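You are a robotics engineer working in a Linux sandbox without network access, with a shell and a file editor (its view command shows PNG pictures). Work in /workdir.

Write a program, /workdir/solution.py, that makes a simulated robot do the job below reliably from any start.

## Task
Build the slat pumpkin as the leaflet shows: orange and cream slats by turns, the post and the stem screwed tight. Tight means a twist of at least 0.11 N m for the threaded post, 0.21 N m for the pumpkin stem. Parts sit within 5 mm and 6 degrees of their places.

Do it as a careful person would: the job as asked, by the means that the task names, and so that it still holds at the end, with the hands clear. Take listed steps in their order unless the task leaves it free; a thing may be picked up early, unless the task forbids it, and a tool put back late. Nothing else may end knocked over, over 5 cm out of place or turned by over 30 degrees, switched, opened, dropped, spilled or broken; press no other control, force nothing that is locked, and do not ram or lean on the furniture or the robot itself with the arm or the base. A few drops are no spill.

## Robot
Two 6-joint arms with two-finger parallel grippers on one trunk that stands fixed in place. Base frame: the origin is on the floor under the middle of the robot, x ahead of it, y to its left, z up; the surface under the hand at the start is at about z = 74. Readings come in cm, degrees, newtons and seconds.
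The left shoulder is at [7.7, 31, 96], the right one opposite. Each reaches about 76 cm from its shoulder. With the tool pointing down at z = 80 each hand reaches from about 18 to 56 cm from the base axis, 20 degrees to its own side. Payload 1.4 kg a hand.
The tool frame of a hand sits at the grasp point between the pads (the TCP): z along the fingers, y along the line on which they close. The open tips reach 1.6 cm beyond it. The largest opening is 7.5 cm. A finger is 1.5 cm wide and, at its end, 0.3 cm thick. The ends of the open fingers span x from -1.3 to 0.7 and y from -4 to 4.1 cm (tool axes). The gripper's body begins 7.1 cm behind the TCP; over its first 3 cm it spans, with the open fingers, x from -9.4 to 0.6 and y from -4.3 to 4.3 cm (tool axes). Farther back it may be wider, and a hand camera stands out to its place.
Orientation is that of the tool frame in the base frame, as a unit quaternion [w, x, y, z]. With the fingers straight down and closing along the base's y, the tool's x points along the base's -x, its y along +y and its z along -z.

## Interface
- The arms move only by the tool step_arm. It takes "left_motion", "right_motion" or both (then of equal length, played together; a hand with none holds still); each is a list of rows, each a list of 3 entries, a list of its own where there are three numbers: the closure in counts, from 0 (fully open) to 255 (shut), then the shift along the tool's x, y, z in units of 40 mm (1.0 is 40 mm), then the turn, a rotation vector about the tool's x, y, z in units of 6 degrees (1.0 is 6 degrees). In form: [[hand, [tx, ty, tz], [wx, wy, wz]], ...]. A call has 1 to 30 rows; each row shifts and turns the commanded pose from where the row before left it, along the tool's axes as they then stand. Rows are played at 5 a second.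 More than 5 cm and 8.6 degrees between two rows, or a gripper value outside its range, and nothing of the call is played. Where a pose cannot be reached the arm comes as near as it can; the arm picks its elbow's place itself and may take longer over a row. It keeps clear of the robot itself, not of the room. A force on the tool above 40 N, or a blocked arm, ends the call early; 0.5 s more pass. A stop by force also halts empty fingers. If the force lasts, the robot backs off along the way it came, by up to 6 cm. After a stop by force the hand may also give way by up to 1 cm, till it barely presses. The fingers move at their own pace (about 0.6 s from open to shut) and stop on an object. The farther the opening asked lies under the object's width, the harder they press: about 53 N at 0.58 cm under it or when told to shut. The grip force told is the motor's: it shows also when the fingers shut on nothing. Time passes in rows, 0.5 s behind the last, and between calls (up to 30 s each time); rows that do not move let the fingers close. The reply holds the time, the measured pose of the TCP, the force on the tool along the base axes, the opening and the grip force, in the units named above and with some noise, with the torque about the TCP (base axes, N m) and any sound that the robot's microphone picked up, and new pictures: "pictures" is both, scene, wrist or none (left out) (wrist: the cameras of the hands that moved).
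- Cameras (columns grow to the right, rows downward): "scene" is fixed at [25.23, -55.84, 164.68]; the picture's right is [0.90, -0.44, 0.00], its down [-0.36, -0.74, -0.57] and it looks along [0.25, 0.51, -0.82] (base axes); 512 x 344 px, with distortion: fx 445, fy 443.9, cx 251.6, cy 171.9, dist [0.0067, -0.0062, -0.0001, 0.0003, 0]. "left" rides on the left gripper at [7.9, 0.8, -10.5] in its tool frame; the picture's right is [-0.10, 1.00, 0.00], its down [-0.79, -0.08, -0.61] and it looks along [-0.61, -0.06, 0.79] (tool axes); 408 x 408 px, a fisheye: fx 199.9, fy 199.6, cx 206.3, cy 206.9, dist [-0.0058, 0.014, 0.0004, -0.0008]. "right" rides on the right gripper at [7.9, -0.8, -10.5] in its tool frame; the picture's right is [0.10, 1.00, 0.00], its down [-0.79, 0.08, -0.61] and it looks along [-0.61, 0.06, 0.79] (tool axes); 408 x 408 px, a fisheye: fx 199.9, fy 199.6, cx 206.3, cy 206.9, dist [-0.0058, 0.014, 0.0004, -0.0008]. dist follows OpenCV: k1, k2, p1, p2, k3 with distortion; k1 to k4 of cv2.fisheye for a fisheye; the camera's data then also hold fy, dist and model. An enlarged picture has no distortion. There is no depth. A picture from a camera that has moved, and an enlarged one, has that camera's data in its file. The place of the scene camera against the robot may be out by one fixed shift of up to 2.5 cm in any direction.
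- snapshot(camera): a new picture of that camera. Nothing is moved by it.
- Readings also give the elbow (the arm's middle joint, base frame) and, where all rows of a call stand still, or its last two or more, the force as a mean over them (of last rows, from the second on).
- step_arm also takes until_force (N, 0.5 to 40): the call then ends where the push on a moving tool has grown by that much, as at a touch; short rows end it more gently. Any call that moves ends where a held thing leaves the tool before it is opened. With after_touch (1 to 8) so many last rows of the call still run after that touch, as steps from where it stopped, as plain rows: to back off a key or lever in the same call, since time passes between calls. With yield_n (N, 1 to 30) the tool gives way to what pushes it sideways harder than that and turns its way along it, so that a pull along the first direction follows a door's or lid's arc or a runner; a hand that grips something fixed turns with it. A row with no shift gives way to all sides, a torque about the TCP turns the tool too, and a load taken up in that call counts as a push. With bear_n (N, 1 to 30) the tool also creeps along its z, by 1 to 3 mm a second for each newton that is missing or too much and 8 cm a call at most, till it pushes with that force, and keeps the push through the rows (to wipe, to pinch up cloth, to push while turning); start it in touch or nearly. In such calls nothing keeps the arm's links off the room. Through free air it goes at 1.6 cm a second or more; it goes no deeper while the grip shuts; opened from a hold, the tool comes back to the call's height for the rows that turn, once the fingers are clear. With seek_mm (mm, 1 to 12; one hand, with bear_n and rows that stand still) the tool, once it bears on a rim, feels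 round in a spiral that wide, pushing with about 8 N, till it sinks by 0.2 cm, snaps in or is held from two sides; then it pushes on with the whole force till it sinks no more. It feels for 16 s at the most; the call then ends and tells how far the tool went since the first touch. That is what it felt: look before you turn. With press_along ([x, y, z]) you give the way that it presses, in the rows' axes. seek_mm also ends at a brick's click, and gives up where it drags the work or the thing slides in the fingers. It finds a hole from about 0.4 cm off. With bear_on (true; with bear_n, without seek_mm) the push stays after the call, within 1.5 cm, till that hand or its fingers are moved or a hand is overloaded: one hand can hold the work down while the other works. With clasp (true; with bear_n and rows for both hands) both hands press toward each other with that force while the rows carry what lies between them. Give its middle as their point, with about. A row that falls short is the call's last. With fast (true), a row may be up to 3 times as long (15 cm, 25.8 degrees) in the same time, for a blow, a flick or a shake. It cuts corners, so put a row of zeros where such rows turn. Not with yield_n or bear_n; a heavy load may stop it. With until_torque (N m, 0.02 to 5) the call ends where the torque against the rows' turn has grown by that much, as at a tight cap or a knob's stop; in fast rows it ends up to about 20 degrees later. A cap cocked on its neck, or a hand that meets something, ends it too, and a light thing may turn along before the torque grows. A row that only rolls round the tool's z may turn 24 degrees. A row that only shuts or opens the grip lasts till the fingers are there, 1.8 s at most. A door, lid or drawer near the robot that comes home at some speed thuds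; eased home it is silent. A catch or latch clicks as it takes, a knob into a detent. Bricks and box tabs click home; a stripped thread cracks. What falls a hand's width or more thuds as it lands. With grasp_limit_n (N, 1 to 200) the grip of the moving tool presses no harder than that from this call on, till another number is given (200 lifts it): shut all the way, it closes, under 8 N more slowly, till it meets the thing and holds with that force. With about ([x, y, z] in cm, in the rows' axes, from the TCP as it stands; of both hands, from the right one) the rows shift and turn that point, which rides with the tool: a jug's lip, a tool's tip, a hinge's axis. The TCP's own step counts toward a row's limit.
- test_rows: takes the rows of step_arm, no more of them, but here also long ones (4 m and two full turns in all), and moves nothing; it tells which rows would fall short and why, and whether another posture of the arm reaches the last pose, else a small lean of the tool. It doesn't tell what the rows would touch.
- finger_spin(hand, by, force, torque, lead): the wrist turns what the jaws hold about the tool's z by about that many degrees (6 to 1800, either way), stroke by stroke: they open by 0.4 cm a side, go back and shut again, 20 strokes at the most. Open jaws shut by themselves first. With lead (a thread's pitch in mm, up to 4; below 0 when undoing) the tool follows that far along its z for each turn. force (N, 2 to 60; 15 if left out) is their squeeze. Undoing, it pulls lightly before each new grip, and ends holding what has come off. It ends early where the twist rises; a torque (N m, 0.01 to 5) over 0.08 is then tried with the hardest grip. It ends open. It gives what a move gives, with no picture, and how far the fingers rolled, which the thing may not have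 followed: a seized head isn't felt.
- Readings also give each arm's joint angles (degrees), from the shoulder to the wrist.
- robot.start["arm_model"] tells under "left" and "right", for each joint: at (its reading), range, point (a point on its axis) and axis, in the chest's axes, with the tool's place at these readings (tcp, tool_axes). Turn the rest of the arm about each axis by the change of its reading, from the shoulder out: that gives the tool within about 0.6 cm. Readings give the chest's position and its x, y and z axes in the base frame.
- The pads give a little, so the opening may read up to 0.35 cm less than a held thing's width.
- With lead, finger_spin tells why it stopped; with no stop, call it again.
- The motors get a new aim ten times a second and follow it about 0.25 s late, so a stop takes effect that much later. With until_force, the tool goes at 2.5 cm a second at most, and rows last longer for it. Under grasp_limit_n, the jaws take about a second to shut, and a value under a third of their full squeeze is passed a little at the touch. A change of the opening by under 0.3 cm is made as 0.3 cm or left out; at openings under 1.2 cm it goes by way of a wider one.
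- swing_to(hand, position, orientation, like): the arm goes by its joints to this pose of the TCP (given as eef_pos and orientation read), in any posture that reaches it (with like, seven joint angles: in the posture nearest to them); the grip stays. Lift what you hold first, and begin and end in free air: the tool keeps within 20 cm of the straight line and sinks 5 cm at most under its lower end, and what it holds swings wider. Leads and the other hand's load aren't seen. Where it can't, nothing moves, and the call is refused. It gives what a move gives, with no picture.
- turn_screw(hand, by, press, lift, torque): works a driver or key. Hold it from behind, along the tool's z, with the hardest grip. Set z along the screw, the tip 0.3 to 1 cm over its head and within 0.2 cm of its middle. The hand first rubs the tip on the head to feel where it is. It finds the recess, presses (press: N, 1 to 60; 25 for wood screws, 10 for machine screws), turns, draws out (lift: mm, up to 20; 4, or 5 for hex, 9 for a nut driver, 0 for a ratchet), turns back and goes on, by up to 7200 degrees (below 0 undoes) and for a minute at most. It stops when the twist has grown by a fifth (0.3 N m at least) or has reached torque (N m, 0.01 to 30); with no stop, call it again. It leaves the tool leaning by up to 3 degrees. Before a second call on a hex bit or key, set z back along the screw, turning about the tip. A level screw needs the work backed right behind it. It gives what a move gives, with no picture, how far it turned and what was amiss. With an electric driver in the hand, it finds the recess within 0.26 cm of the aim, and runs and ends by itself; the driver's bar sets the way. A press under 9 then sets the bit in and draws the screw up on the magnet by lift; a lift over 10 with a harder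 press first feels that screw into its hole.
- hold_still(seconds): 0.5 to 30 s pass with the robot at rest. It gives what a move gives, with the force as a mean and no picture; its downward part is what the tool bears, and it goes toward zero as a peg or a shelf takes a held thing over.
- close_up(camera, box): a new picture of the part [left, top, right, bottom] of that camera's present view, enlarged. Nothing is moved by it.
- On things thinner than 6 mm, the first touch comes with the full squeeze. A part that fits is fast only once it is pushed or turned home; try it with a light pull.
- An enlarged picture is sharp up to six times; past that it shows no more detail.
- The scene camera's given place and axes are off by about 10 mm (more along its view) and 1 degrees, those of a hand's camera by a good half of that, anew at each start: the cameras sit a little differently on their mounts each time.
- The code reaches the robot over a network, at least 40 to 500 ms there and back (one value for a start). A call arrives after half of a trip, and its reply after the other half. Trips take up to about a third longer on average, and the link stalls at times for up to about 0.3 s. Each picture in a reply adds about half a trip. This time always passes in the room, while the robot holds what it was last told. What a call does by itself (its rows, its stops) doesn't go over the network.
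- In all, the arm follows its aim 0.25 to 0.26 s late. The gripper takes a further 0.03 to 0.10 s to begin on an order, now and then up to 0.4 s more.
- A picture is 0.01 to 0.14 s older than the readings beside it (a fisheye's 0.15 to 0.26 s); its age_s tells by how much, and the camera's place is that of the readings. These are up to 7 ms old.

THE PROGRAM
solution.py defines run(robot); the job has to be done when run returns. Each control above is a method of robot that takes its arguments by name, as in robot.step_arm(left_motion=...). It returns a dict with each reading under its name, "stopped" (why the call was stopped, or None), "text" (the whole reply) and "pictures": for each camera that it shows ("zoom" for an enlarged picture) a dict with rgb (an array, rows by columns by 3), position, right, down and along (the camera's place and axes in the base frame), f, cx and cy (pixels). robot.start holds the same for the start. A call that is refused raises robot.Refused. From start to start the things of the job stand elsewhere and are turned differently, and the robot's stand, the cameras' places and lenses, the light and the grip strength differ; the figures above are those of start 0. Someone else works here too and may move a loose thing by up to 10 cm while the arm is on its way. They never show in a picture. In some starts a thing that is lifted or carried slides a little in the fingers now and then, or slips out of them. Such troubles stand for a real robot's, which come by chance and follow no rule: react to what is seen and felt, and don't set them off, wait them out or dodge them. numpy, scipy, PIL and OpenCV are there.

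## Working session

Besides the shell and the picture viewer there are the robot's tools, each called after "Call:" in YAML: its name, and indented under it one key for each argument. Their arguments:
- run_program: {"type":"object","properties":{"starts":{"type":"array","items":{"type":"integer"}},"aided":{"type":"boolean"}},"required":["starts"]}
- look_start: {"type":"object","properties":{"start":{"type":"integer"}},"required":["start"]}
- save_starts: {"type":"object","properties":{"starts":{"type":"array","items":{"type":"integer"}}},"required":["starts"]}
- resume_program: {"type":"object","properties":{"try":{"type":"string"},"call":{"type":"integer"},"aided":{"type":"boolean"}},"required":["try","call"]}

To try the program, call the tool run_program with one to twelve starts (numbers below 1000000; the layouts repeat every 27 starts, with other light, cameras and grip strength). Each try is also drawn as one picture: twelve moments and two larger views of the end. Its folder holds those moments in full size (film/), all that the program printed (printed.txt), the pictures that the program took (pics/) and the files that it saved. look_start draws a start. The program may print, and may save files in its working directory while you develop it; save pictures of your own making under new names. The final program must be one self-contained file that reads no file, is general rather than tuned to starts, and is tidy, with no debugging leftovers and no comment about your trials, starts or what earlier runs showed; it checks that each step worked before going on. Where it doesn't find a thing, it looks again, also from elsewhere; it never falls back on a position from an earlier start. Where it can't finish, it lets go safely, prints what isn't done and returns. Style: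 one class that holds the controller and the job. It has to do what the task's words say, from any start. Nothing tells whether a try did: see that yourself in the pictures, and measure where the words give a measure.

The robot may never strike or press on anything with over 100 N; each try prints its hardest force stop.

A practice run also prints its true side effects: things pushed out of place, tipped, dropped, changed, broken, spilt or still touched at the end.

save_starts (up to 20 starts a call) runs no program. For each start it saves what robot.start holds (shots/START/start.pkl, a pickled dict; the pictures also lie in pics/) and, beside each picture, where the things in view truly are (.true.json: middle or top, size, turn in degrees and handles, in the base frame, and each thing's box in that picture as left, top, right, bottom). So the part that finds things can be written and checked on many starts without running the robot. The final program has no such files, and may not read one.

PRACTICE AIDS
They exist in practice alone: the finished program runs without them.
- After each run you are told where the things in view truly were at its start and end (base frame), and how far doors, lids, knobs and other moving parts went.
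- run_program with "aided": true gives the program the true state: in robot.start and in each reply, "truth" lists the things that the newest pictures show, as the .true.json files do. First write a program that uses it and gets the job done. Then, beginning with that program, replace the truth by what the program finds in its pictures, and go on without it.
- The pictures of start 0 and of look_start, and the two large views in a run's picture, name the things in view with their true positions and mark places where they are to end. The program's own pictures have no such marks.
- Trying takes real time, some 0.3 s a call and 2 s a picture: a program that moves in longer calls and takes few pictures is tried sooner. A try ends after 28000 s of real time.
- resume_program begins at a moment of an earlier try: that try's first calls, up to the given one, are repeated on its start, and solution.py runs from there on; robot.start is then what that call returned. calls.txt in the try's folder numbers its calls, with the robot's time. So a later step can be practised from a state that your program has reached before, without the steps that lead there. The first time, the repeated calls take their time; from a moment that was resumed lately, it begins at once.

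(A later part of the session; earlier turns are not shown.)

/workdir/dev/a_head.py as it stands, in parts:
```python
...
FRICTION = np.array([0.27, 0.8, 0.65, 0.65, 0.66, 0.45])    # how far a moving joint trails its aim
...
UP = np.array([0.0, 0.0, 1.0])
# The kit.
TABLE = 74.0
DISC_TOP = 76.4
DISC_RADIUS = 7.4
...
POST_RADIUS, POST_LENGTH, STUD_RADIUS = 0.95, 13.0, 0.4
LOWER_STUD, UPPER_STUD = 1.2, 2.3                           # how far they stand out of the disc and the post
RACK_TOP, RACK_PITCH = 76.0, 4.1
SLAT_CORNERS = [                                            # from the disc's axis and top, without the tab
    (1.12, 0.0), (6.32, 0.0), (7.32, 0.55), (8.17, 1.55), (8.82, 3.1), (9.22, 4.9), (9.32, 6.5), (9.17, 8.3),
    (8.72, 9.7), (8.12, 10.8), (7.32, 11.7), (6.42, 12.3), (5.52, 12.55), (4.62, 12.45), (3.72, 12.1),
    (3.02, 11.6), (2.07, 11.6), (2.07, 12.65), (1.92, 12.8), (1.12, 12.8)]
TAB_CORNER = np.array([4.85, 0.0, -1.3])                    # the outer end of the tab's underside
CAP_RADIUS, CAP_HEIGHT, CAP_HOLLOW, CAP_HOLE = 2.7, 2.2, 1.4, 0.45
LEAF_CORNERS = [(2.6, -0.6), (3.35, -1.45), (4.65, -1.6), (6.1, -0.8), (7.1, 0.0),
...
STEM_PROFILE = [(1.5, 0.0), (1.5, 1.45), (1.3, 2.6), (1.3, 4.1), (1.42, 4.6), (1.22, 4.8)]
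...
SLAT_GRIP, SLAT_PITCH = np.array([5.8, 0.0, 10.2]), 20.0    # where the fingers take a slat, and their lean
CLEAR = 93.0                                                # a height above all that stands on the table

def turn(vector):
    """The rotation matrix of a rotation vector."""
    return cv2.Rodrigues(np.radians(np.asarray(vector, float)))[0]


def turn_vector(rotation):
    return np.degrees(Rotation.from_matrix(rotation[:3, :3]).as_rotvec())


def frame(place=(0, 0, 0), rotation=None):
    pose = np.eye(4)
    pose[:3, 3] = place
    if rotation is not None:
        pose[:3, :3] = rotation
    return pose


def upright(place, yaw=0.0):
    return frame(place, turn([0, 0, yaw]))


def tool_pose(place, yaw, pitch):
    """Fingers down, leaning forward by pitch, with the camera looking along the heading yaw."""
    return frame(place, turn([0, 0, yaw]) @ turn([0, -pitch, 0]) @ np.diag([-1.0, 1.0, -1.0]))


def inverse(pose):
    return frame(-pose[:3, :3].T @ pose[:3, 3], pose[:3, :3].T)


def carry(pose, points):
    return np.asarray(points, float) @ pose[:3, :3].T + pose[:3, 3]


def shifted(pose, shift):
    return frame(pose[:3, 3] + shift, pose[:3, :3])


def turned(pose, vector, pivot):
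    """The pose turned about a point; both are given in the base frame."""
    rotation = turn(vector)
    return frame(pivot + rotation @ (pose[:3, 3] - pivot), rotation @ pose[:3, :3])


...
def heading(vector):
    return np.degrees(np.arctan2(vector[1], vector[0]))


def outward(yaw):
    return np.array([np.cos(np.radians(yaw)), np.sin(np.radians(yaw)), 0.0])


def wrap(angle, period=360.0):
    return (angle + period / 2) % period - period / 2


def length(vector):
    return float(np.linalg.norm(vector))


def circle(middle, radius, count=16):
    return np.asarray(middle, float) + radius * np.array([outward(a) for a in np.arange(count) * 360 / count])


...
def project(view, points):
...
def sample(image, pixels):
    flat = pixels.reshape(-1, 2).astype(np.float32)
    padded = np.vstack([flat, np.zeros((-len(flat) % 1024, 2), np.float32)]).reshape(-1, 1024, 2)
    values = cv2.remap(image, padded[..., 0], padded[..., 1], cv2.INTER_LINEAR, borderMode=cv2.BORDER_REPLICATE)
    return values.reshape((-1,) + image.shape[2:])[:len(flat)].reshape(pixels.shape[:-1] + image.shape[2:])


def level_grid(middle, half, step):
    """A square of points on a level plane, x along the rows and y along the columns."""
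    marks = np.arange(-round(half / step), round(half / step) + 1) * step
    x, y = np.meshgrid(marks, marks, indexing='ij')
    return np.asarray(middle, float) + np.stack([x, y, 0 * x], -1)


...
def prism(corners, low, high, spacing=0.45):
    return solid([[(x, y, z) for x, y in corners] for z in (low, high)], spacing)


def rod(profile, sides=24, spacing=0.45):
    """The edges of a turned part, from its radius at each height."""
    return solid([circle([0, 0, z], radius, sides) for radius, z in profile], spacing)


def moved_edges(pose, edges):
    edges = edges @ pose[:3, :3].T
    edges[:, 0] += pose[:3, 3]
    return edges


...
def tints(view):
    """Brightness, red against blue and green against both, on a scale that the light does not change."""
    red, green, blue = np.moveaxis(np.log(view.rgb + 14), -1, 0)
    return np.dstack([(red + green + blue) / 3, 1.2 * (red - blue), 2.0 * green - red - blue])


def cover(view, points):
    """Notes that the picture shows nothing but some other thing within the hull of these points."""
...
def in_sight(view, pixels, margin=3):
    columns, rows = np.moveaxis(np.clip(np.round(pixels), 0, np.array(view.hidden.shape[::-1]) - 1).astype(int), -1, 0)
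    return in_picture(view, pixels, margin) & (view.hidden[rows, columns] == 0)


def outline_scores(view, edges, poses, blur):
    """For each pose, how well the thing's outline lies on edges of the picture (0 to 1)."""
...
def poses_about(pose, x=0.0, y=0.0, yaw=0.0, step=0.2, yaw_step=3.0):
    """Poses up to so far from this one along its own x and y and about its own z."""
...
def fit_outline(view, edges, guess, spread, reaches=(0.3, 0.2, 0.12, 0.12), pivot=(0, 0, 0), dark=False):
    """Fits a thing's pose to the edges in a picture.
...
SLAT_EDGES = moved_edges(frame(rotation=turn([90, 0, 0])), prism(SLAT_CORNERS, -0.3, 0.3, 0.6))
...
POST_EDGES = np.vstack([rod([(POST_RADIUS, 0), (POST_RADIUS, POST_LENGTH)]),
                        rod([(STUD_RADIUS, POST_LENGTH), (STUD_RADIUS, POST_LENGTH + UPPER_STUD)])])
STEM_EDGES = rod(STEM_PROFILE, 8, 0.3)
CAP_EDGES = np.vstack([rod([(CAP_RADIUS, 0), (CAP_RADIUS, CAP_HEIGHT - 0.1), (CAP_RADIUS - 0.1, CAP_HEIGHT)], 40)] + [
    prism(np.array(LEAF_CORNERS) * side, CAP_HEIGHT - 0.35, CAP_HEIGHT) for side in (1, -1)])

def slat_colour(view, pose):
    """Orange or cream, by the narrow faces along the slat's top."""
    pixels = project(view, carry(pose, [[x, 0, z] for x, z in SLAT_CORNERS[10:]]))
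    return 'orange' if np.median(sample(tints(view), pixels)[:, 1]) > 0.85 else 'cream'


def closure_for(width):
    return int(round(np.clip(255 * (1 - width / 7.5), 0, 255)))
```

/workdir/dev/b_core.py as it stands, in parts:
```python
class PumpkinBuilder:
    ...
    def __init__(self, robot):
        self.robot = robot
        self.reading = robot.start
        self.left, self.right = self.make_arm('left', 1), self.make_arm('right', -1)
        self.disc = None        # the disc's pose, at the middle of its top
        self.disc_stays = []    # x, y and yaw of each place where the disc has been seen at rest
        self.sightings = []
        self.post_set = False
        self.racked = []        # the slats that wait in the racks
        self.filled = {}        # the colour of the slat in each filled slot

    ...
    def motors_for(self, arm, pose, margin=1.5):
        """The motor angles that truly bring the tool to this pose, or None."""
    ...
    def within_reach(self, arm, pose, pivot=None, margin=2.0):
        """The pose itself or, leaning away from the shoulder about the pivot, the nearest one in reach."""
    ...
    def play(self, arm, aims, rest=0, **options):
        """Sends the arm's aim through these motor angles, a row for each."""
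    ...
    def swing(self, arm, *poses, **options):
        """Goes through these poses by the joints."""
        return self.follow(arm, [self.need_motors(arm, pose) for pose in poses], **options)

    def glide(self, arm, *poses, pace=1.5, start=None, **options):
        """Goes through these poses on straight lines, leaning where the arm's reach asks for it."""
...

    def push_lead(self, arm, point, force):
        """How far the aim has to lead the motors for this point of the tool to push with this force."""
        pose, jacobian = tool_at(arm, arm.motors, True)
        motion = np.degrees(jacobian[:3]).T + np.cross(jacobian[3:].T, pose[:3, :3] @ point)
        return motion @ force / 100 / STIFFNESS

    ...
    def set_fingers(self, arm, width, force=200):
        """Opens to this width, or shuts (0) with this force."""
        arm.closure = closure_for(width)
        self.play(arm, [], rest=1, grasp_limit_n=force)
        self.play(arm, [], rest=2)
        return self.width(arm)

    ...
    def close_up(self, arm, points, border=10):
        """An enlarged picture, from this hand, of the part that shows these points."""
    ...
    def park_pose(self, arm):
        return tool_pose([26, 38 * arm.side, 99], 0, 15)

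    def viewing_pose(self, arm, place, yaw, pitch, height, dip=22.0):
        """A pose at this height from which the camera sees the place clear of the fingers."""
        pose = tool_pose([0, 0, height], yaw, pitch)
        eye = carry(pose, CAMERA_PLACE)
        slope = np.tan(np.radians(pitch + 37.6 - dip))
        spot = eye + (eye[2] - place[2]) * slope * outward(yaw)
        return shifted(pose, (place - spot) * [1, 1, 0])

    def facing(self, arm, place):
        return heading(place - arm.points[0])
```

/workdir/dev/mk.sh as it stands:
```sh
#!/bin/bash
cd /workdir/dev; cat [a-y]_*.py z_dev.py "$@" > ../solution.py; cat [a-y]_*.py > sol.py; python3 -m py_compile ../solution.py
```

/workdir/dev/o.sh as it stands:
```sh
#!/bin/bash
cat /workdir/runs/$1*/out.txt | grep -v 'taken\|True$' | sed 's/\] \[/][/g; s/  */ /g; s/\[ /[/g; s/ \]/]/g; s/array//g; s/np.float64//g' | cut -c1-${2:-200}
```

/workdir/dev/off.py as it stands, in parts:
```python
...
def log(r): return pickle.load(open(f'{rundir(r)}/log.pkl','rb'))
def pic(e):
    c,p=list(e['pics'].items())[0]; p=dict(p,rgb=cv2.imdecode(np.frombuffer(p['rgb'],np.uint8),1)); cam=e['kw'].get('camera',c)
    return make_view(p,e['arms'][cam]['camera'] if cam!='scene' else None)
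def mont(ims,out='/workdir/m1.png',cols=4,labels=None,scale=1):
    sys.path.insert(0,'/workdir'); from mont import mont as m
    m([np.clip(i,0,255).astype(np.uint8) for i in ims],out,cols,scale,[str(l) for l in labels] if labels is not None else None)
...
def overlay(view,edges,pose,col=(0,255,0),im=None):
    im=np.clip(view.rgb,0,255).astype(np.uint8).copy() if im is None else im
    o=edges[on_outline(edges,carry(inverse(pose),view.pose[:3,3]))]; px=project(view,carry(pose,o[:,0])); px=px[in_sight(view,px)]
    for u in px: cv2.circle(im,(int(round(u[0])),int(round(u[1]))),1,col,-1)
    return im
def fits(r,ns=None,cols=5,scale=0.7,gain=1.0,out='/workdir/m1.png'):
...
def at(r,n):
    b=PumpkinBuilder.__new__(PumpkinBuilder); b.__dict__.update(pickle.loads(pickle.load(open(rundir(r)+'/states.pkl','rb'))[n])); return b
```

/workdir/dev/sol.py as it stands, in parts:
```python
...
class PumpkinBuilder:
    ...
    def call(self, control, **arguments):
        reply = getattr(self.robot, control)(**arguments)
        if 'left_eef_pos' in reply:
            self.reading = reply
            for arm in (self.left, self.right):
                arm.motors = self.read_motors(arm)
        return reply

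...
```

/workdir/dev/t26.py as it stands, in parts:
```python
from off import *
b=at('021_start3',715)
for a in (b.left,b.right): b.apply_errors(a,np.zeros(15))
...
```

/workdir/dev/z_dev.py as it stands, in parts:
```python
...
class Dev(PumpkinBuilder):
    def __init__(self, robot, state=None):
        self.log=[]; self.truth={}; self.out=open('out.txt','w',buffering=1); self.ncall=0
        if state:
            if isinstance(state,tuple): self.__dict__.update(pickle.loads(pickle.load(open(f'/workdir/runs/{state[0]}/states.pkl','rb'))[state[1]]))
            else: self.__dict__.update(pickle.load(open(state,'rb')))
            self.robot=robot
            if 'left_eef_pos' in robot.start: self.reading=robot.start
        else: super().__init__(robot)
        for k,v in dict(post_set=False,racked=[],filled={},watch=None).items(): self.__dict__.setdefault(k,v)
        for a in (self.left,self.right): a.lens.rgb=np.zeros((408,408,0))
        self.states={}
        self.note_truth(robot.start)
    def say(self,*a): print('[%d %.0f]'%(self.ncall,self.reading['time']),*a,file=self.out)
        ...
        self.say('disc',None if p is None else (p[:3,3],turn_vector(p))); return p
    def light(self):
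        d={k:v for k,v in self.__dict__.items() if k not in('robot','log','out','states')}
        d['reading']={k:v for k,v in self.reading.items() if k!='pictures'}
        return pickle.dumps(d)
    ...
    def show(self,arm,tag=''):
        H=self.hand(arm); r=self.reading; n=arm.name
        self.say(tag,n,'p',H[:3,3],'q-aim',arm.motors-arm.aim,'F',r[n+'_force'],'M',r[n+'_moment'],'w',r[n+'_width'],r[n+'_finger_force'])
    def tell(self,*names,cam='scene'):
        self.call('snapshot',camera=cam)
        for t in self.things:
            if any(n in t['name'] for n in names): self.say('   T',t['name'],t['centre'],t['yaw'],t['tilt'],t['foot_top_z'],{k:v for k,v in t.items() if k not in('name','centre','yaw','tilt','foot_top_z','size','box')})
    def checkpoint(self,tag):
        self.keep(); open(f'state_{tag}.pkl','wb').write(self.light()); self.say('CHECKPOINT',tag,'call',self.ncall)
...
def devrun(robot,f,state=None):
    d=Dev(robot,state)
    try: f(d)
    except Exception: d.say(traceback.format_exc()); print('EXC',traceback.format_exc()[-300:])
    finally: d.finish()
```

```bash
cd /workdir/dev; cat > t28.py <<'E'
from off import *
L={e['n']:e for e in log('023')}
b=at('023',738); print(b.disc[:3,3],heading(b.disc[:3,0]))
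S=moved_edges(frame(rotation=turn([90, 0, 0])), prism(SLAT_CORNERS, -0.3, 0.3, 0.35))
top=S[(S[:,0,2]>11.5)]
TOP=np.vstack([moved_edges(upright([0,0,0],36*k),top) for k in range(10)]+[rod([(0.95,12.9),(0.95,13)],24),rod([(0.4,13),(0.4,15.2),(0.3,15.3)],16,0.15)])
ims=[]
for n in (737,738,740,741,743,744):
    v=pic(L[n]); ps=poses_about(b.disc,1.4,1.4,9); sc=outline_scores(v,TOP,ps,0.1); g=ps[sc.argmax()]
    p,s,dd=fit_outline(v,TOP,g,[.5,.5,.25,.4,.4,3],(0.25,0.15,0.1),pivot=(0,0,13)); print(n,sc.max(),carry(p,[0,0,15.3]),turn_vector(p),s,dd)
    ims.append(overlay(v,TOP,p))
mont(ims,cols=3,scale=1.2)
E
python3 t28.py
```

```text
[33.31 -2.14 76.4 ] 23.135252955174774
737 0.712614600331266 [33.4  -2.05 91.8 ] [ 0.01 -0.1  23.17] 0.7487046632124352 [0.04 0.02 0.08 0.22 0.23 0.1 ]
738 0.6344464425692219 [33.45 -2.   91.6 ] [ 0.44 -0.36 23.28] 0.46579804560260585 [0.02 0.01 0.05 0.12 0.17 0.05]
740 0.7213021928502654 [33.33 -2.07 91.79] [ 0.06  0.05 23.23] 0.7772020725388601 [0.03 0.02 0.09 0.28 0.28 0.1 ]
741 0.6344413320354165 [33.38 -2.02 91.54] [ 0.58  0.04 23.33] 0.46511627906976744 [0.01 0.01 0.04 0.14 0.16 0.05]
743 0.646437190189208 [33.47 -1.95 91.65] [-0.17  0.22 22.85] 0.696969696969697 [0.09 0.05 0.08 0.29 0.29 0.25]
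744 0.6141016319603747 [33.36 -2.01 91.7 ] [ 0.54 -0.82 23.1 ] 0.4660493827160494 [0.02 0.01 0.02 0.09 0.1  0.07]
```

View /workdir/m1.png

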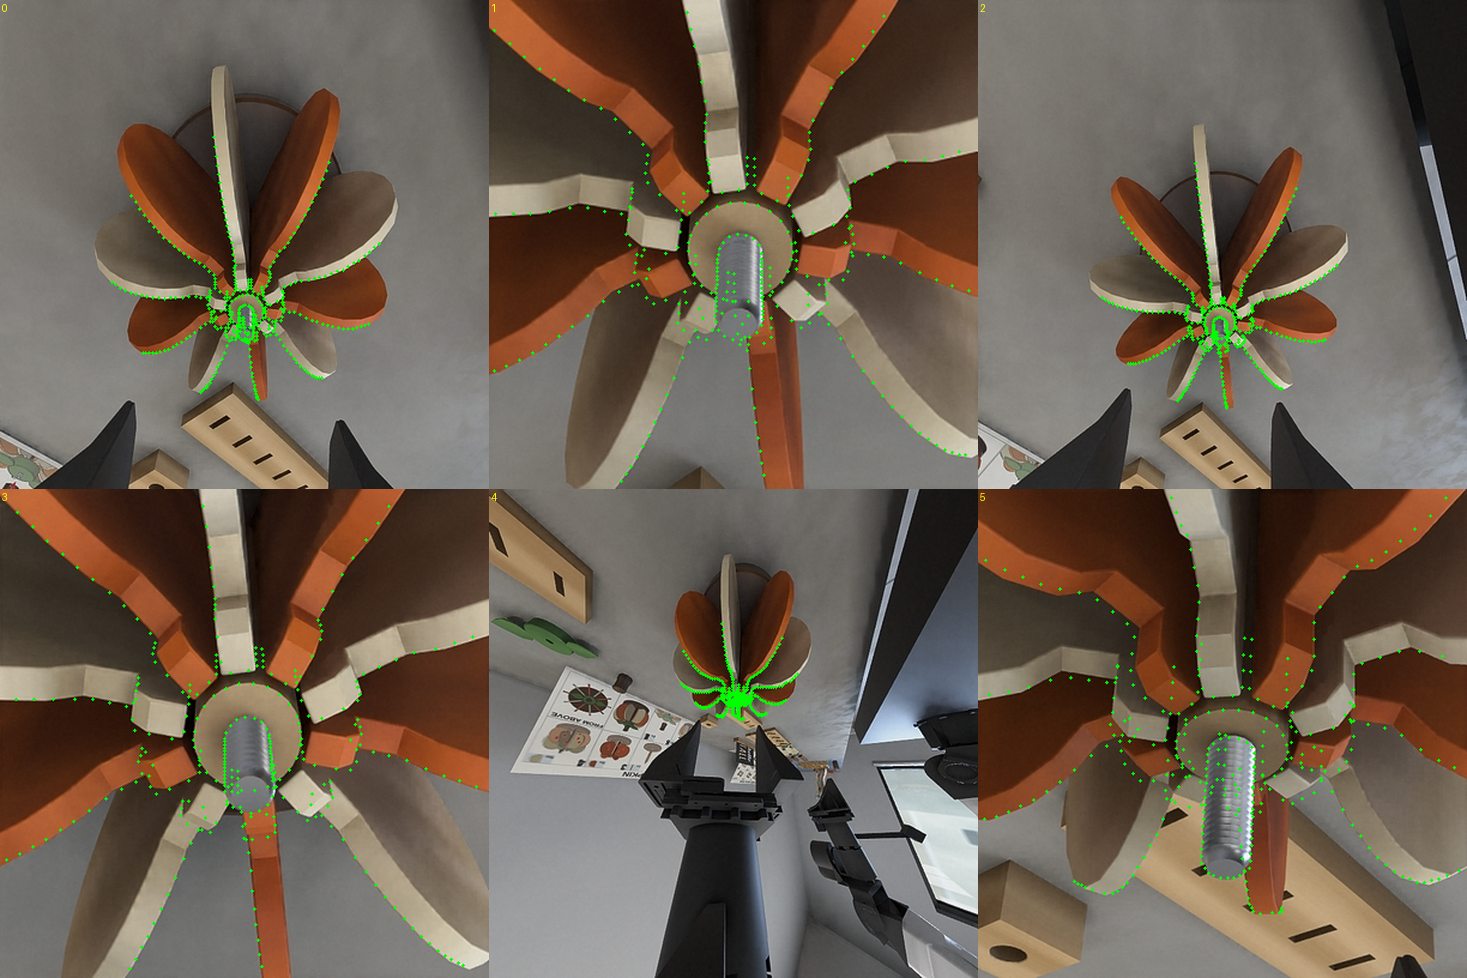

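```bash
cd /workdir/dev; python3 - <<'E'
s=open('a_head.py').read()
s=s.replace("(3.02, 11.6), (2.07, 11.6), (2.07, 12.65), (1.92, 12.8), (1.12, 12.8)]","(3.02, 11.6), (1.9, 11.6), (1.9, 12.4), (1.57, 12.8), (1.12, 12.8)]")
s=s.replace("STEM_EDGES = rod(STEM_PROFILE, 8, 0.3)","STEM_EDGES = moved_edges(upright([0, 0, 0], 22.5), rod(STEM_PROFILE, 8, 0.3))")
s=s.replace('''

def slat_colour(''','''STUD_EDGES = np.vstack([rod([(POST_RADIUS, POST_LENGTH - 0.1), (POST_RADIUS, POST_LENGTH)]),
                        rod([(STUD_RADIUS, POST_LENGTH), (STUD_RADIUS, STUD_TIP - 0.1), (0.3, STUD_TIP)], 16, 0.15)])
SHOULDER_EDGES = np.vstack([moved_edges(upright([0, 0, 0], 36 * slot), SLAT_EDGES[SLAT_EDGES[:, 0, 2] > 11.0])
                            for slot in range(10)])

# The loose parts: their edges, and those that show before they are picked up; their tints against
# the table's, and points that show them; the turns in which they look different; the height at
# which they stand; the height of the grip, the fingers' opening for it and their width in it.
POST = SimpleNamespace(name='post', edges=POST_EDGES, shown=POST_EDGES[POST_EDGES[:, 0, 2] > 3.2],
                       tint=(-0.15, 0.45, 0.07), probes=[(0, 0, 5), (0, 0, 8), (0, 0, 11)], turns=[0],
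                       level=TABLE + 0.6, grip=12.7, opening=4.5, width=1.8)
CAP = SimpleNamespace(name='cap', edges=CAP_EDGES, shown=CAP_EDGES,
                      tint=(-0.35, 0.12, 0.67), probes=circle([0, 0, CAP_HEIGHT], 1.7, 5), turns=range(0, 180, 6),
                      level=TABLE, grip=2.4, opening=7.5, width=5.3)
STEM = SimpleNamespace(name='stem', edges=STEM_EDGES, shown=STEM_EDGES,
                       tint=(-0.75, 0.34, -0.04), probes=[(0, 0, 1), (0, 0, 2.5), (0, 0, 4)], turns=[0, 15, 30],
                       level=TABLE, grip=3.9, opening=5.0, width=2.5)


def locate(view, part, middle, half):
    """Searches a square of the table for a standing part. Gives its pose, or None."""
    places = level_grid([middle[0], middle[1], part.level], half, 0.3).reshape(-1, 3)
    image = cv2.GaussianBlur(tints(view), (0, 0), 1.0)
    around = project(view, level_grid([middle[0], middle[1], TABLE], half + 8, 0.5).reshape(-1, 3))
    around = sample(image, around[in_sight(view, around)])
    if len(around) < 30:
        return None
    table = np.median(around[around[:, 1] <= np.median(around[:, 1])], axis=0)
    pixels = project(view, places[:, None] + part.probes)
    likeness = np.exp(-0.5 * (((sample(image, pixels) - table - part.tint) / [0.4, 0.2, 0.2]) ** 2).sum(-1))
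    likeness = (likeness * in_sight(view, pixels)).mean(1) * (places[:, 0] < TABLE_END)
    likely = np.argsort(-likeness)[:12000 // len(part.turns)]
    likely = likely[likeness[likely] > 0.3]
    if not len(likely):
        return None
    poses = np.array([upright(place, yaw) for place in places[likely] for yaw in part.turns])
    scores = outline_scores(view, part.shown, poses, 0.13) * np.repeat(likeness[likely], len(part.turns)) ** 0.3
    pose, share, _ = fit_outline(view, part.shown, poses[scores.argmax()], [0.5, 0.5, 0.2, 0.4, 0.4, 6])
    return pose if scores.max() > 0.4 and share > 0.5 else None


def slat_colour(''')
s=s.replace("RACK_TOP, RACK_PITCH","STUD_TIP = POST_LENGTH + UPPER_STUD\nRACK_TOP, RACK_PITCH",1)
s=s.replace("TABLE = 74.0\n","TABLE, TABLE_END = 74.0, 75.0                               # its height, and the x at which the leaflet stands\n")
open('a_head.py','w').write(s)
E
cat > d_parts.py <<'E'

    # ---- The loose parts ----

    def sight_part(self, arm, part, pose, doubt):
        """Measures a standing part near this pose, from where the hand is. None if it is not there."""
        corners = carry(pose, part.shown[::5, 0])
        view = self.close_up(arm, np.vstack([corners + doubt * outward(yaw) for yaw in range(0, 360, 90)]), 4)
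        return locate(view, part, pose[:3, 3], doubt)

    def find(self, part, places):
        """Searches the table round these places, and confirms what it finds by a nearer look."""
        for x, y in places:
            arm, middle = self.left if y > 0 else self.right, np.array([x, y, TABLE + part.grip / 2])
            self.travel(arm, self.viewing_pose(arm, middle, self.facing(arm, middle), 25, 102))
            pose = locate(self.close_up(arm, np.vstack([circle(middle + z * UP, 17) for z in (-3, 6)]), 0), part, middle, 14)
            if pose is not None:
                pose = self.sight_part(arm, part, pose, 2.0)
            if pose is not None:
                return pose
        raise RuntimeError(f'the {part.name} was not found')

    def plan_grip(self, part, pose, steepest=56):
        """The hand, yaw and pitch that suit a standing part best, or None."""
        place, plans = carry(pose, [0, 0, part.grip]), []
        for arm in (self.left, self.right):
            for swerve in range(-80, 81, 5) if part is CAP else [0]:
                yaw = self.facing(arm, place) + swerve
                askew = abs(wrap(yaw - heading(pose[:3, 0]), 180)) if part is CAP else 0
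                for pitch in range(10, steepest + 1, 2) if askew <= 26 else []:
                    if self.motors_for(arm, tool_pose(place + 2.5 * UP, yaw, pitch), 3) is not None:
                        plans.append((pitch + 0.3 * askew + 0.05 * abs(swerve), arm, yaw, pitch))
                        break
        return min(plans, key=lambda plan: plan[0])[1:] if plans else None

    def grip_part(self, part, pose, arm, yaw, pitch):
        """Shuts the fingers on a standing part. Gives its pose in the tool's frame, or None."""
        def grip():
            return tool_pose(carry(pose, [0, 0, part.grip]), yaw, pitch)

        arm.closure = closure_for(7.5)
        hover = shifted(grip(), 5 * UP - 3 * outward(yaw))
        self.travel(arm, hover)
        pose = self.sight_part(arm, part, pose, 2.0)
        if pose is None:
            return None
        arm.closure = closure_for(part.opening)
        self.glide(arm, shifted(grip(), 4.5 * UP), pace=1.2, rest=0)
        self.land(arm, shifted(grip(), 2.5 * UP), grip(), pace=0.6)
        if abs(self.set_fingers(arm, 0) - part.width) > 0.45:
            self.set_fingers(arm, part.opening)
            self.glide(arm, shifted(self.hand(arm), 5 * UP))
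            return None
        square = upright(pose[:3, 3], heading(pose[:3, 0]) if part is CAP else yaw)
        held = inverse(self.hand(arm)) @ square
        return shifted(held, [0, -carry(held, [0, 0, part.grip])[1], 0])

    def sight_held(self, view, arm, part, held):
        """Measures how the part lies in the fingers."""
        hand, pivot = self.hand(arm), carry(held, [0, 0, part.grip])
        marks = np.arange(-0.9, 0.91, 0.15)
        poses = np.array([hand @ shifted(turned(held, [0, lean, 0], pivot), [x, 0, z])
                          for lean in range(-9, 10, 3) for x in marks for z in marks])
        costs = np.array([0.002 * abs(lean) + 0.02 * np.hypot(x, z)
                          for lean in range(-9, 10, 3) for x in marks for z in marks])
        guess = poses[(outline_scores(view, part.edges, poses, 0.1) - costs).argmax()]
        pose, share, _ = fit_outline(view, part.edges, guess, [0.3, 0.3, 0.3, 2, 2, 4], (0.25, 0.15, 0.1, 0.08),
                                     pivot=(0, 0, part.grip))
        return inverse(hand) @ pose if share > 0.4 else held

    def sight_top(self, view, doubt):
        """Measures the disc's pose by the top of the pumpkin. None if it is not near its last place."""
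        edges = np.vstack([SHOULDER_EDGES, STUD_EDGES])
        poses = poses_about(self.disc, doubt, doubt, 9)
        guess = poses[outline_scores(view, edges, poses, 0.12).argmax()]
        pose, share, _ = fit_outline(view, edges, guess, [0.5, 0.5, 0.2, 0.4, 0.4, 3], (0.25, 0.15, 0.1),
                                     pivot=(0, 0, POST_LENGTH))
        if share < 0.4:
            return None
        self.disc = upright([*carry(pose, [0, 0, POST_LENGTH])[:2], DISC_TOP], heading(pose[:3, 0]))
        return pose
E
python3 - <<'E'
s=open('b_core.py').read()
s=s.replace('''    def push_lead(''','''    def land(self, arm, high, low, pace=0.3):
        """Goes by way of one pose to another, making up for what the tool was off at the first."""
        self.glide(arm, high, pace=1.0)
        self.glide(arm, low, pace=pace, lead=arm.aim - arm.motors - arm.way * FRICTION)

    def travel(self, arm, pose):
        """Goes to this pose over all that stands on the table; the other hand gets out of the way first."""
        if self.busy not in (None, arm):
            self.park(self.busy)
        self.busy = arm
        here = self.hand(arm)
        pose = self.within_reach(arm, pose)
        if length((pose - here)[:2, 3]) > 4:
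            over = [shifted(end, max(0, HIGH - end[2, 3]) * UP) for end in (here, pose)]
            if here[2, 3] < HIGH - 1:
                self.glide(arm, over[0], pace=2.5, rest=0)
            if pose[2, 3] < HIGH - 1:
                self.swing(arm, self.within_reach(arm, over[1]), pace=3.5, rest=0)
                self.glide(arm, pose, start=over[1], pace=2.5, rest=2)
                return
        self.swing(arm, pose, pace=3.5, rest=2)

    def park(self, arm):
        self.travel(arm, self.park_pose(arm))
        self.busy = None

    def push_lead(''')
s=s.replace("        self.post_set = False\n","        self.busy = None        # the arm that is not parked\n        self.post_set = False\n")
open('b_core.py','w').write(s)
s=open('a_head.py').read()
s=s.replace("CLEAR = 93.0 ","HIGH = 99.0                                                 # a height at which a hand may cross the table\nCLEAR = 93.0 ")
open('a_head.py','w').write(s)
s=open('z_dev.py').read()
s=s.replace("dict(post_set=False,","dict(busy=None,post_set=False,")
s=s.replace("    def light(self):","""    def sight_held(self,view,arm,part,held):
        h=super().sight_held(view,arm,part,held); D=inverse(held)@h; self.say('held',part.name,h is not held,D[:3,3],turn_vector(D)); self.log[-1]['fit2']=(part.edges,self.hand(arm)@h); return h
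    def sight_top(self,view,doubt):
        p=super().sight_top(view,doubt); self.log[-1]['fit']=(np.vstack([SHOULDER_EDGES,STUD_EDGES]),p); self.log[-1]['hidden']=np.packbits(view.hidden)
        self.say('top',None if p is None else (carry(p,[0,0,STUD_TIP]),turn_vector(p))); return p
    def sight_part(self,arm,part,pose,doubt):
        p=super().sight_part(arm,part,pose,doubt); self.log[-1]['fit']=(part.shown,p); self.say('part',part.name,None if p is None else (p[:3,3],turn_vector(p))); return p
    def light(self):""")
open('z_dev.py','w').write(s)
E
cat > e19.py <<'E'
def job(d):
    pose=d.find(CAP,[(62,-22),(62,-5)]); arm,yaw,pitch=d.plan_grip(CAP,pose); d.say(arm.name,yaw,pitch)
    held=d.grip_part(CAP,pose,arm,yaw,pitch); d.show(arm); d.tell('cap')
    d.glide(arm,shifted(d.hand(arm),3*UP),pace=0.7); d.tell('cap')
    c=d.disc[:3,3]; f=d.facing(arm,c); want=f+heading((d.hand(arm)@held)[:3,0])-heading(d.hand(arm)[:3,:3]@[-1,0,1])
    cy=want+wrap(heading(d.disc[:3,0])-want,36)
    at=lambda o,h: upright(c+o+[0,0,h],cy)@inverse(held)
    d.travel(arm,at(4*outward(f),20))
    for o,h in ((4,20),(0,17),(0,15.8)):
        d.glide(arm,at(o*outward(f),h),rest=2)
        view=d.close_up(arm,np.vstack([circle(c+[0,0,12.5],6),carry(d.hand(arm)@held,CAP.edges[::9,0]*[0.6,1,1])]),2)
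        held=d.sight_held(view,arm,CAP,held); 
        for E in (CAP_EDGES[np.abs(CAP_EDGES[:,0,0])<2.71],CAP_EDGES[CAP_EDGES[:,0,0]>2.71],CAP_EDGES[CAP_EDGES[:,0,0]<-2.71]): cover(view,carry(d.hand(arm)@held,E[:,0]))
        top=d.sight_top(view,1.4); c=d.disc[:3,3]; d.say('cap',carry(d.hand(arm)@held,[0,0,1.1]),turn_vector(d.hand(arm)@held)); d.tell('cap','post')
    d.held=held; d.cy=cy; d.top=top; d.checkpoint('cap')
def run(robot): devrun(robot,job,('021_start3',715))
E
./mk.sh e19.py; cat > t29.py <<'E'
from off import *
import time
L={e['n']:e for e in log('023')}
for n in (720,721,723,730):
  for part in (CAP,STEM):
    t=time.time(); p=locate(pic(L[n]),part,[60,-15],14); print(n,part.name,None if p is None else (p[:3,3],turn_vector(p)),time.time()-t)
E
python3 t29.py
```

```text
720 cap (array([ 63.1 , -25.29,  73.87]), array([  0.09,   0.1 , 117.01])) 0.9647753238677979
720 stem (array([ 64.99, -14.07,  73.96]), array([ 0.01, -0.02, 15.46])) 0.09645938873291016
721 cap (array([ 63.17, -25.14,  73.86]), array([ -0.06,   0.18, 117.67])) 0.9391803741455078
721 stem (array([ 65.08, -13.87,  73.95]), array([-0.22, -0.03, 17.58])) 0.09201741218566895
723 cap (array([ 63.19, -25.11,  73.85]), array([ -0.16,   0.1 , 118.04])) 0.9574241638183594
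723 stem (array([ 65.1 , -13.84,  73.88]), array([-0.06, -0.04, 19.25])) 0.053748369216918945
730 cap None 0.01157832145690918
730 stem (array([ 65.1 , -13.35,  73.96]), array([-0.43, -0.25, 18.68])) 0.06356143951416016
```

Call:
resume_program:
  try: "021_start3"
  call: 715
  aided: true

```text
start 3: the program ran to its end; ended at 1305 s after 25 calls; force stops 0; side effects: pk crown is still touched; picture: runs/024_start3/film.png
truly, at the start (base frame, cm): slotted disc middle [49.1, -3.8, 75.8], turned -23.0 degrees; orange pumpkin slat middle [50.5, 28.7, 81.7], turned 0.0 degrees; cream pumpkin slat middle [50.5, 24.6, 81.7], turned 0.0 degrees; orange pumpkin slat middle [50.5, -26.4, 81.7], turned 0.0 degrees; cream pumpkin slat middle [50.5, 16.4, 81.7], turned 0.0 degrees; orange pumpkin slat middle [50.5, 20.5, 81.7], turned 0.0 degrees; cream pumpkin slat middle [50.5, -22.3, 81.7], turned 0.0 degrees; orange pumpkin slat middle [50.5, 12.3, 81.7], turned 0.0 degrees; cream pumpkin slat middle [50.5, -38.7, 81.7], turned 0.0 degrees; orange pumpkin slat middle [50.5, -34.6, 81.7], turned 0.0 degrees; cream pumpkin slat middle [50.5, -30.5, 81.7], turned 0.0 degrees; leaf cap middle [63.0, -24.6, 75.1], turned -63.0 degrees; threaded post middle [62.5, 15.0, 82.2], turned -90.0 degrees; pumpkin stem middle [65.1, -13.3, 76.4], turned -94.0 degrees; bow tie joiner middle [45.5, 41.9, 75.6], turned -90.0 degrees; bow tie joiner middle [45.5, 48.3, 75.6], turned -90.0 degrees
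truly, at the end (base frame, cm): slotted disc middle [33.2, -1.9, 75.8], turned -49.0 degrees; orange pumpkin slat middle [28.4, -4.0, 82.1], turned -156.0 degrees; cream pumpkin slat middle [30.6, -6.4, 82.1], turned -121.0 degrees; orange pumpkin slat middle [29.8, 2.0, 82.1], turned 132.0 degrees; cream pumpkin slat middle [38.0, 0.1, 82.1], turned 23.0 degrees; orange pumpkin slat middle [33.7, -7.1, 82.1], turned -84.0 degrees; cream pumpkin slat middle [28.1, -0.8, 82.1], turned 168.0 degrees; orange pumpkin slat middle [35.9, 2.5, 82.1], turned 59.0 degrees; cream pumpkin slat middle [36.7, -5.9, 82.1], turned -48.0 degrees; orange pumpkin slat middle [38.3, -3.1, 82.1], turned -12.0 degrees; cream pumpkin slat middle [32.7, 3.3, 82.1], turned 95.0 degrees; leaf cap middle [33.0, -2.3, 92.5], turned 23.0 degrees; threaded post middle [33.2, -1.9, 84.1], turned -115.0 degrees; pumpkin stem middle [65.1, -13.3, 76.4], turned -94.0 degrees; bow tie joiner middle [45.5, 41.9, 75.6], turned -90.0 degrees; bow tie joiner middle [45.5, 48.3, 75.6], turned -90.0 degrees
```

```bash
cd /workdir/dev; ./o.sh 024; python3 -c "
from off import *
fits('024',cols=4,scale=1.0)"
```

```text
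[718 1264] part cap (([63.17, -25.2 , 73.82]), ([-0.09, 0.15, 117.9]))
[718 1264] right -55.208029011648264 22
[721 1275] part cap (([63.77, -24.97, 74.01]), ([0.08, 0.39, 117.22]))
[726 1284] right p [63.57 -24.93 76.64] q-aim [-0.31 -3.83 9.94 -5.59 0.5 -0.3] F [12.9, 1.9, 1.8] M [0.01, 0.25, 0.04] w 5.21 57.2
[727 1284] T leaf cap [62.6, -25.0, 75.1] -59.0 1 [74.0, 76.3] {}
[729 1287] T leaf cap [62.2, -25.3, 77.5] -59.0 1 [76.3, 78.6] {}
[733 1297] held cap True [-0.57 -0.16 -0.03][-0.65 2.19 3.23]
[733 1297] top (([33.31, -2.02, 91.82]), ([0.19, -0.02, 23.16]))
[733 1297] cap [36.16 0.65 96.37][1.14 0.52 -153.75]
[734 1297] T leaf cap [35.9, 0.7, 96.5] 27.0 0 [95.4, 97.6] {}
[734 1297] T threaded post [33.2, -1.9, 84.1] -115.0 0 [76.4, 91.7] {}
[736 1300] held cap True [0.07 -0.01 0.06][-0.14 -0.27 0.11]
[736 1300] top (([33.44, -1.97, 91.77]), ([0.12, 0.11, 23.08]))
[736 1300] cap [33. -2.53 93.52][-1.95 -1.25 -157.22]
[737 1300] T leaf cap [32.7, -2.5, 93.6] 23.0 2 [92.2, 95.0] {}
[737 1300] T threaded post [33.2, -1.9, 84.1] -115.0 0 [76.4, 91.7] {}
[739 1303] held cap True [0.05 0. 0.][-0.08 -0.56 0.15]
[739 1303] top (([33.37, -1.93, 91.75]), ([0.27, 0.17, 23.23]))
[739 1303] cap [33.14 -2.27 92.43][-1.68 -0.48 -156.81]
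[740 1303] T leaf cap [33.0, -2.3, 92.5] 23.0 1 [91.2, 93.8] {}
[740 1303] T threaded post [33.2, -1.9, 84.1] -115.0 0 [76.4, 91.7] {}
[740 1303] CHECKPOINT cap call 740
```

View /workdir/m1.png

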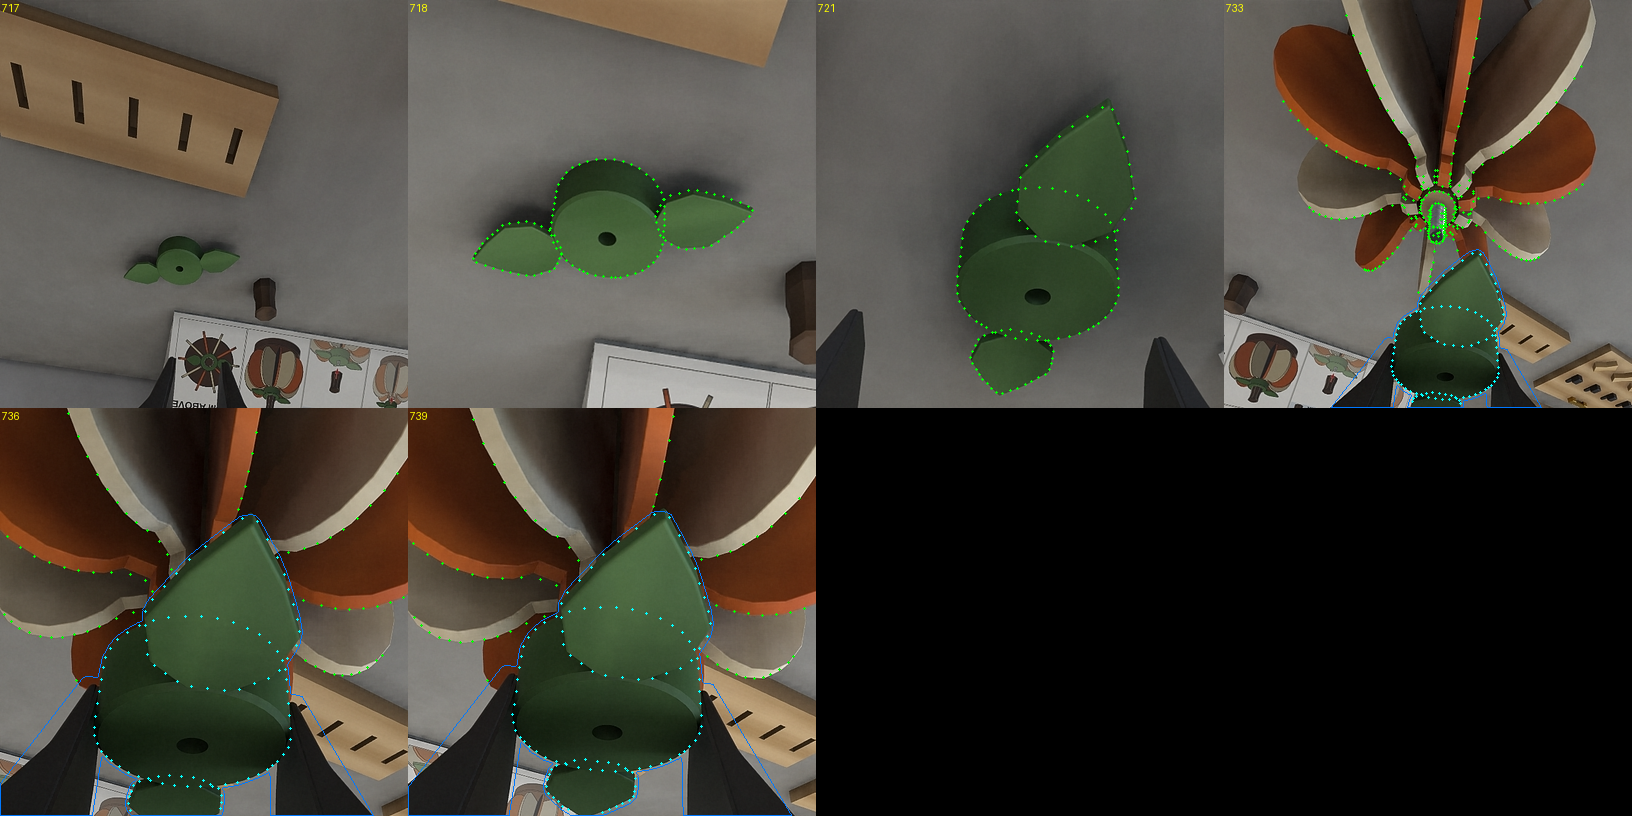

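```bash
cd /workdir/dev; python3 - <<'E'
s=open('b_core.py').read()
s=s.replace('''        self.glide(arm, high, pace=1.0)
        self.glide(arm, low, pace=pace, lead=arm.aim - arm.motors - arm.way * FRICTION)
''','''        self.glide(arm, high, pace=1.0)
        self.reckon_aim(arm, 1.0)
        self.glide(arm, low, pace=pace)

    @staticmethod
    def reckon_aim(arm, share):
        """After a move through free air, corrects the aim on record by how far the motors trail it."""
        arm.aim = arm.aim + share * (arm.motors + arm.way * FRICTION - arm.aim)
''')
s=s.replace('''                self.glide(arm, pose, start=over[1], pace=2.5, rest=2)
                return
        self.swing(arm, pose, pace=3.5, rest=2)
''','''                self.glide(arm, pose, start=over[1], pace=2.5, rest=2)
                return self.reckon_aim(arm, 0.5)
        self.swing(arm, pose, pace=3.5, rest=2)
        self.reckon_aim(arm, 0.5)
''')
open('b_core.py','w').write(s)
E
cat > e20.py <<'E'
def job(d):
    arm=d.right; held=d.held; top=d.top; tip=carry(top,[0,0,STUD_TIP]); cy=d.cy
    at=lambda o,h: upright(tip+[o[0],o[1],h-CAP_HOLLOW],cy)@inverse(held)
    now=lambda: carry(d.hand(arm)@held,[0,0,CAP_HOLLOW])-tip
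    for o in ((0.3,0),(0,0.4),(-0.2,-0.2),(0.5,-0.2)):
        d.glide(arm,at((0,0),2.6)); d.land(arm,at(o,1.2),at(o,0.2)); d.say('o',o,now()); d.tell('cap')
        r=d.play(arm,[],rest=3,bear_n=5,seek_mm=6,press_along=(-d.hand(arm)[2,:3]).tolist()); d.say(now()); d.show(arm); d.tell('cap','disc')
        d.glide(arm,shifted(d.hand(arm),[0,0,2.6-now()[2]]),pace=0.5); d.tell('cap','disc')
def run(robot): devrun(robot,job,('024_start3',740))
E
./mk.sh e20.py
```

```text
(no output)
```

Call:
resume_program:
  try: "024_start3"
  call: 740
  aided: true

```text
start 3: the program ran to its end; ended at 1408 s after 32 calls; force stops 0; side effects: pk crown is still touched; picture: runs/025_start3/film.png
truly, at the start (base frame, cm): slotted disc middle [49.1, -3.8, 75.8], turned -23.0 degrees; orange pumpkin slat middle [50.5, 28.7, 81.7], turned 0.0 degrees; cream pumpkin slat middle [50.5, 24.6, 81.7], turned 0.0 degrees; orange pumpkin slat middle [50.5, -26.4, 81.7], turned 0.0 degrees; cream pumpkin slat middle [50.5, 16.4, 81.7], turned 0.0 degrees; orange pumpkin slat middle [50.5, 20.5, 81.7], turned 0.0 degrees; cream pumpkin slat middle [50.5, -22.3, 81.7], turned 0.0 degrees; orange pumpkin slat middle [50.5, 12.3, 81.7], turned 0.0 degrees; cream pumpkin slat middle [50.5, -38.7, 81.7], turned 0.0 degrees; orange pumpkin slat middle [50.5, -34.6, 81.7], turned 0.0 degrees; cream pumpkin slat middle [50.5, -30.5, 81.7], turned 0.0 degrees; leaf cap middle [63.0, -24.6, 75.1], turned -63.0 degrees; threaded post middle [62.5, 15.0, 82.2], turned -90.0 degrees; pumpkin stem middle [65.1, -13.3, 76.4], turned -94.0 degrees; bow tie joiner middle [45.5, 41.9, 75.6], turned -90.0 degrees; bow tie joiner middle [45.5, 48.3, 75.6], turned -90.0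 degrees
truly, at the end (base frame, cm): slotted disc middle [33.4, -1.8, 75.8], turned -48.0 degrees; orange pumpkin slat middle [28.7, -3.9, 82.1], turned -156.0 degrees; cream pumpkin slat middle [30.8, -6.3, 82.1], turned -121.0 degrees; orange pumpkin slat middle [30.0, 2.1, 82.1], turned 132.0 degrees; cream pumpkin slat middle [38.2, 0.3, 82.1], turned 23.0 degrees; orange pumpkin slat middle [33.9, -7.0, 82.1], turned -84.0 degrees; cream pumpkin slat middle [28.3, -0.7, 82.1], turned 168.0 degrees; orange pumpkin slat middle [36.1, 2.7, 82.1], turned 59.0 degrees; cream pumpkin slat middle [36.9, -5.8, 82.1], turned -48.0 degrees; orange pumpkin slat middle [38.5, -2.9, 82.1], turned -12.0 degrees; cream pumpkin slat middle [32.9, 3.4, 82.1], turned 96.0 degrees; leaf cap middle [33.8, -3.3, 92.5], turned 22.0 degrees; threaded post middle [33.4, -1.8, 84.1], turned -114.0 degrees; pumpkin stem middle [65.1, -13.3, 76.4], turned -94.0 degrees; bow tie joiner middle [45.5, 41.9, 75.6], turned -90.0 degrees; bow tie joiner middle [45.5, 48.3, 75.6], turned -90.0 degrees
```

```bash
cd /workdir/dev; ./o.sh 025 300
```

```text
[743 1309] o (0.3, 0) [0.03 -0.13 -0.12]
[744 1309] T leaf cap [33.2, -2.0, 91.4] 23.0 1 [90.2, 92.7] {}
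[745 1328] > the right tool went since the first touch: [0.11, 0.02, -0.01]
[745 1328][0.26 -0.13 -2.09]
[745 1328] right p [33.22 -2.4 90.88] q-aim [0. 0. 0. 0. 0. 0.] F [-2.7, 3.9, 9.1] M [-0.27, 0.06, -0.08] w 5.21 56.5
[746 1328] T slotted disc [33.3, -1.9, 75.8] -48.0 0 [74.0, 77.6] {}
[746 1328] T leaf cap [33.4, -1.9, 89.5] 24.0 1 [88.4, 90.7] {}
[748 1332] T slotted disc [33.3, -1.9, 75.8] -48.0 0 [74.0, 77.6] {}
[748 1332] T leaf cap [33.8, -2.5, 92.5] 24.0 1 [91.3, 93.7] {}
[751 1338] o (0, 0.4) [0.82 -0.29 0.33]
[752 1338] T leaf cap [34.1, -2.4, 92.0] 23.0 3 [90.6, 93.3] {}
[753 1355] > the right tool went since the first touch: [-0.62, 0.08, -0.06]
[753 1355][0.22 -0.25 0.13]
[753 1355] right p [33.1 -2.52 93.08] q-aim [0. 0. 0. 0. 0. 0.] F [-4.7, -4.9, 8.5] M [-0.06, -0.01, -0.06] w 5.18 55.5
[754 1355] T slotted disc [33.3, -1.9, 75.8] -48.0 0 [74.0, 77.6] {}
[754 1355] T leaf cap [33.5, -2.2, 91.9] 23.0 3 [90.5, 93.4] {}
[756 1358] T slotted disc [33.3, -1.9, 75.8] -48.0 0 [74.0, 77.6] {}
[756 1358] T leaf cap [33.1, -2.6, 92.9] 24.0 1 [91.6, 94.1] {}
[759 1362] o (-0.2, -0.2) [-0.39 -0.2 0.23]
[760 1362] T leaf cap [32.8, -2.0, 91.9] 24.0 1 [90.7, 93.1] {}
[761 1380] > the right tool went since the first touch: [0.11, 0.08, -0.03]
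[761 1380][-0.29 -0.09 0.11]
[761 1380] right p [32.64 -2.36 93.07] q-aim [0. 0. 0. 0. 0. 0.] F [-5.0, -1.7, 9.8] M [-0.2, 0.01, -0.06] w 5.18 55.4
[762 1380] T slotted disc [33.4, -1.8, 75.8] -48.0 0 [74.0, 77.6] {}
[762 1380] T leaf cap [32.9, -1.9, 91.9] 24.0 2 [90.5, 93.3] {}
[764 1383] T slotted disc [33.4, -1.8, 75.8] -48.0 0 [74.0, 77.6] {}
[764 1383] T leaf cap [32.8, -2.1, 93.1] 24.0 1 [91.9, 94.4] {}
[767 1387] o (0.5, -0.2) [0.59 -0.3 0.24]
[768 1387] T leaf cap [33.7, -2.1, 91.9] 23.0 1 [90.7, 93.2] {}
[769 1405] > the right tool went since the first touch: [0.16, 0.02, -0.01]
[769 1405][0.74 -0.32 0.19]
[769 1405] right p [33.66 -2.61 93.15] q-aim [0. 0. 0. 0. 0. 0.] F [-0.1, 5.6, 9.3] M [-0.16, 0.14, -0.11] w 5.18 56.4
[770 1405] T slotted disc [33.4, -1.8, 75.8] -48.0 0 [74.0, 77.6] {}
[770 1405] T leaf cap [33.9, -2.0, 91.9] 23.0 4 [90.4, 93.5] {}
[772 1407] T slotted disc [33.4, -1.8, 75.8] -48.0 0 [74.0, 77.6] {}
[772 1407] T leaf cap [33.8, -3.3, 92.5] 22.0 1 [91.3, 93.8] {}
```

```bash
cd /workdir/dev; sed -i 's/CAP_HOLE = 2.7, 2.2, 1.4, 0.45/CAP_HOLE = 2.7, 2.2, 1.0, 0.45/' a_head.py; cat > e21.py <<'E'
def job(d):
    arm=d.right; held=d.held; top=d.top; tip=carry(top,[0,0,STUD_TIP]); cy=d.cy
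    at=lambda o,h: upright(tip+[o[0],o[1],h-CAP_HOLLOW],cy)@inverse(held)
    now=lambda: carry(d.hand(arm)@held,[0,0,CAP_HOLLOW])-tip
    f=outward(d.facing(arm,tip)); side=np.cross(UP,f)
    d.glide(arm,at((0,0),3.0)); d.reckon_aim(arm,0.5)
    for variant in 'ABC':
      corr=np.zeros(2)
      for o in ((0,0),(0,0),(0,0),(0.2,0),(0.2,0),(0,0.2),(0,0.2),(-0.2,0),(-0.2,0),(0,-0.2),(0,-0.2)):
        o=np.array(o,float)
        if variant=='A':
            d.glide(arm,at(o,2.2),rest=0); d.land(arm,at(o,0.9),at(o,-0.9))
        elif variant=='B':
            d.glide(arm,at(o+corr,1.5),rest=0,pace=0.7); d.glide(arm,at(o+corr,-0.9),start=at(o+corr,1.5),pace=0.3)
        else:
            d.glide(arm,at(o+corr,1.2),at(o+corr+0.5*side[:2],1.5),rest=0,pace=0.7); d.glide(arm,at(o+corr,0.4),at(o+corr,-0.9),start=at(o+corr+0.5*side[:2],1.5),pace=0.3)
        e=now(); 
        if e[2]>-0.3: corr+=0.7*(o-e[:2])
        d.call('hold_still',seconds=0.5); d.say(variant,o,e,'IN' if e[2]<-0.3 else '',d.reading['right_force'])
    d.tell('cap','disc')
def run(robot): devrun(robot,job,('024_start3',740))
E
./mk.sh e21.py
```

```text
(no output)
```

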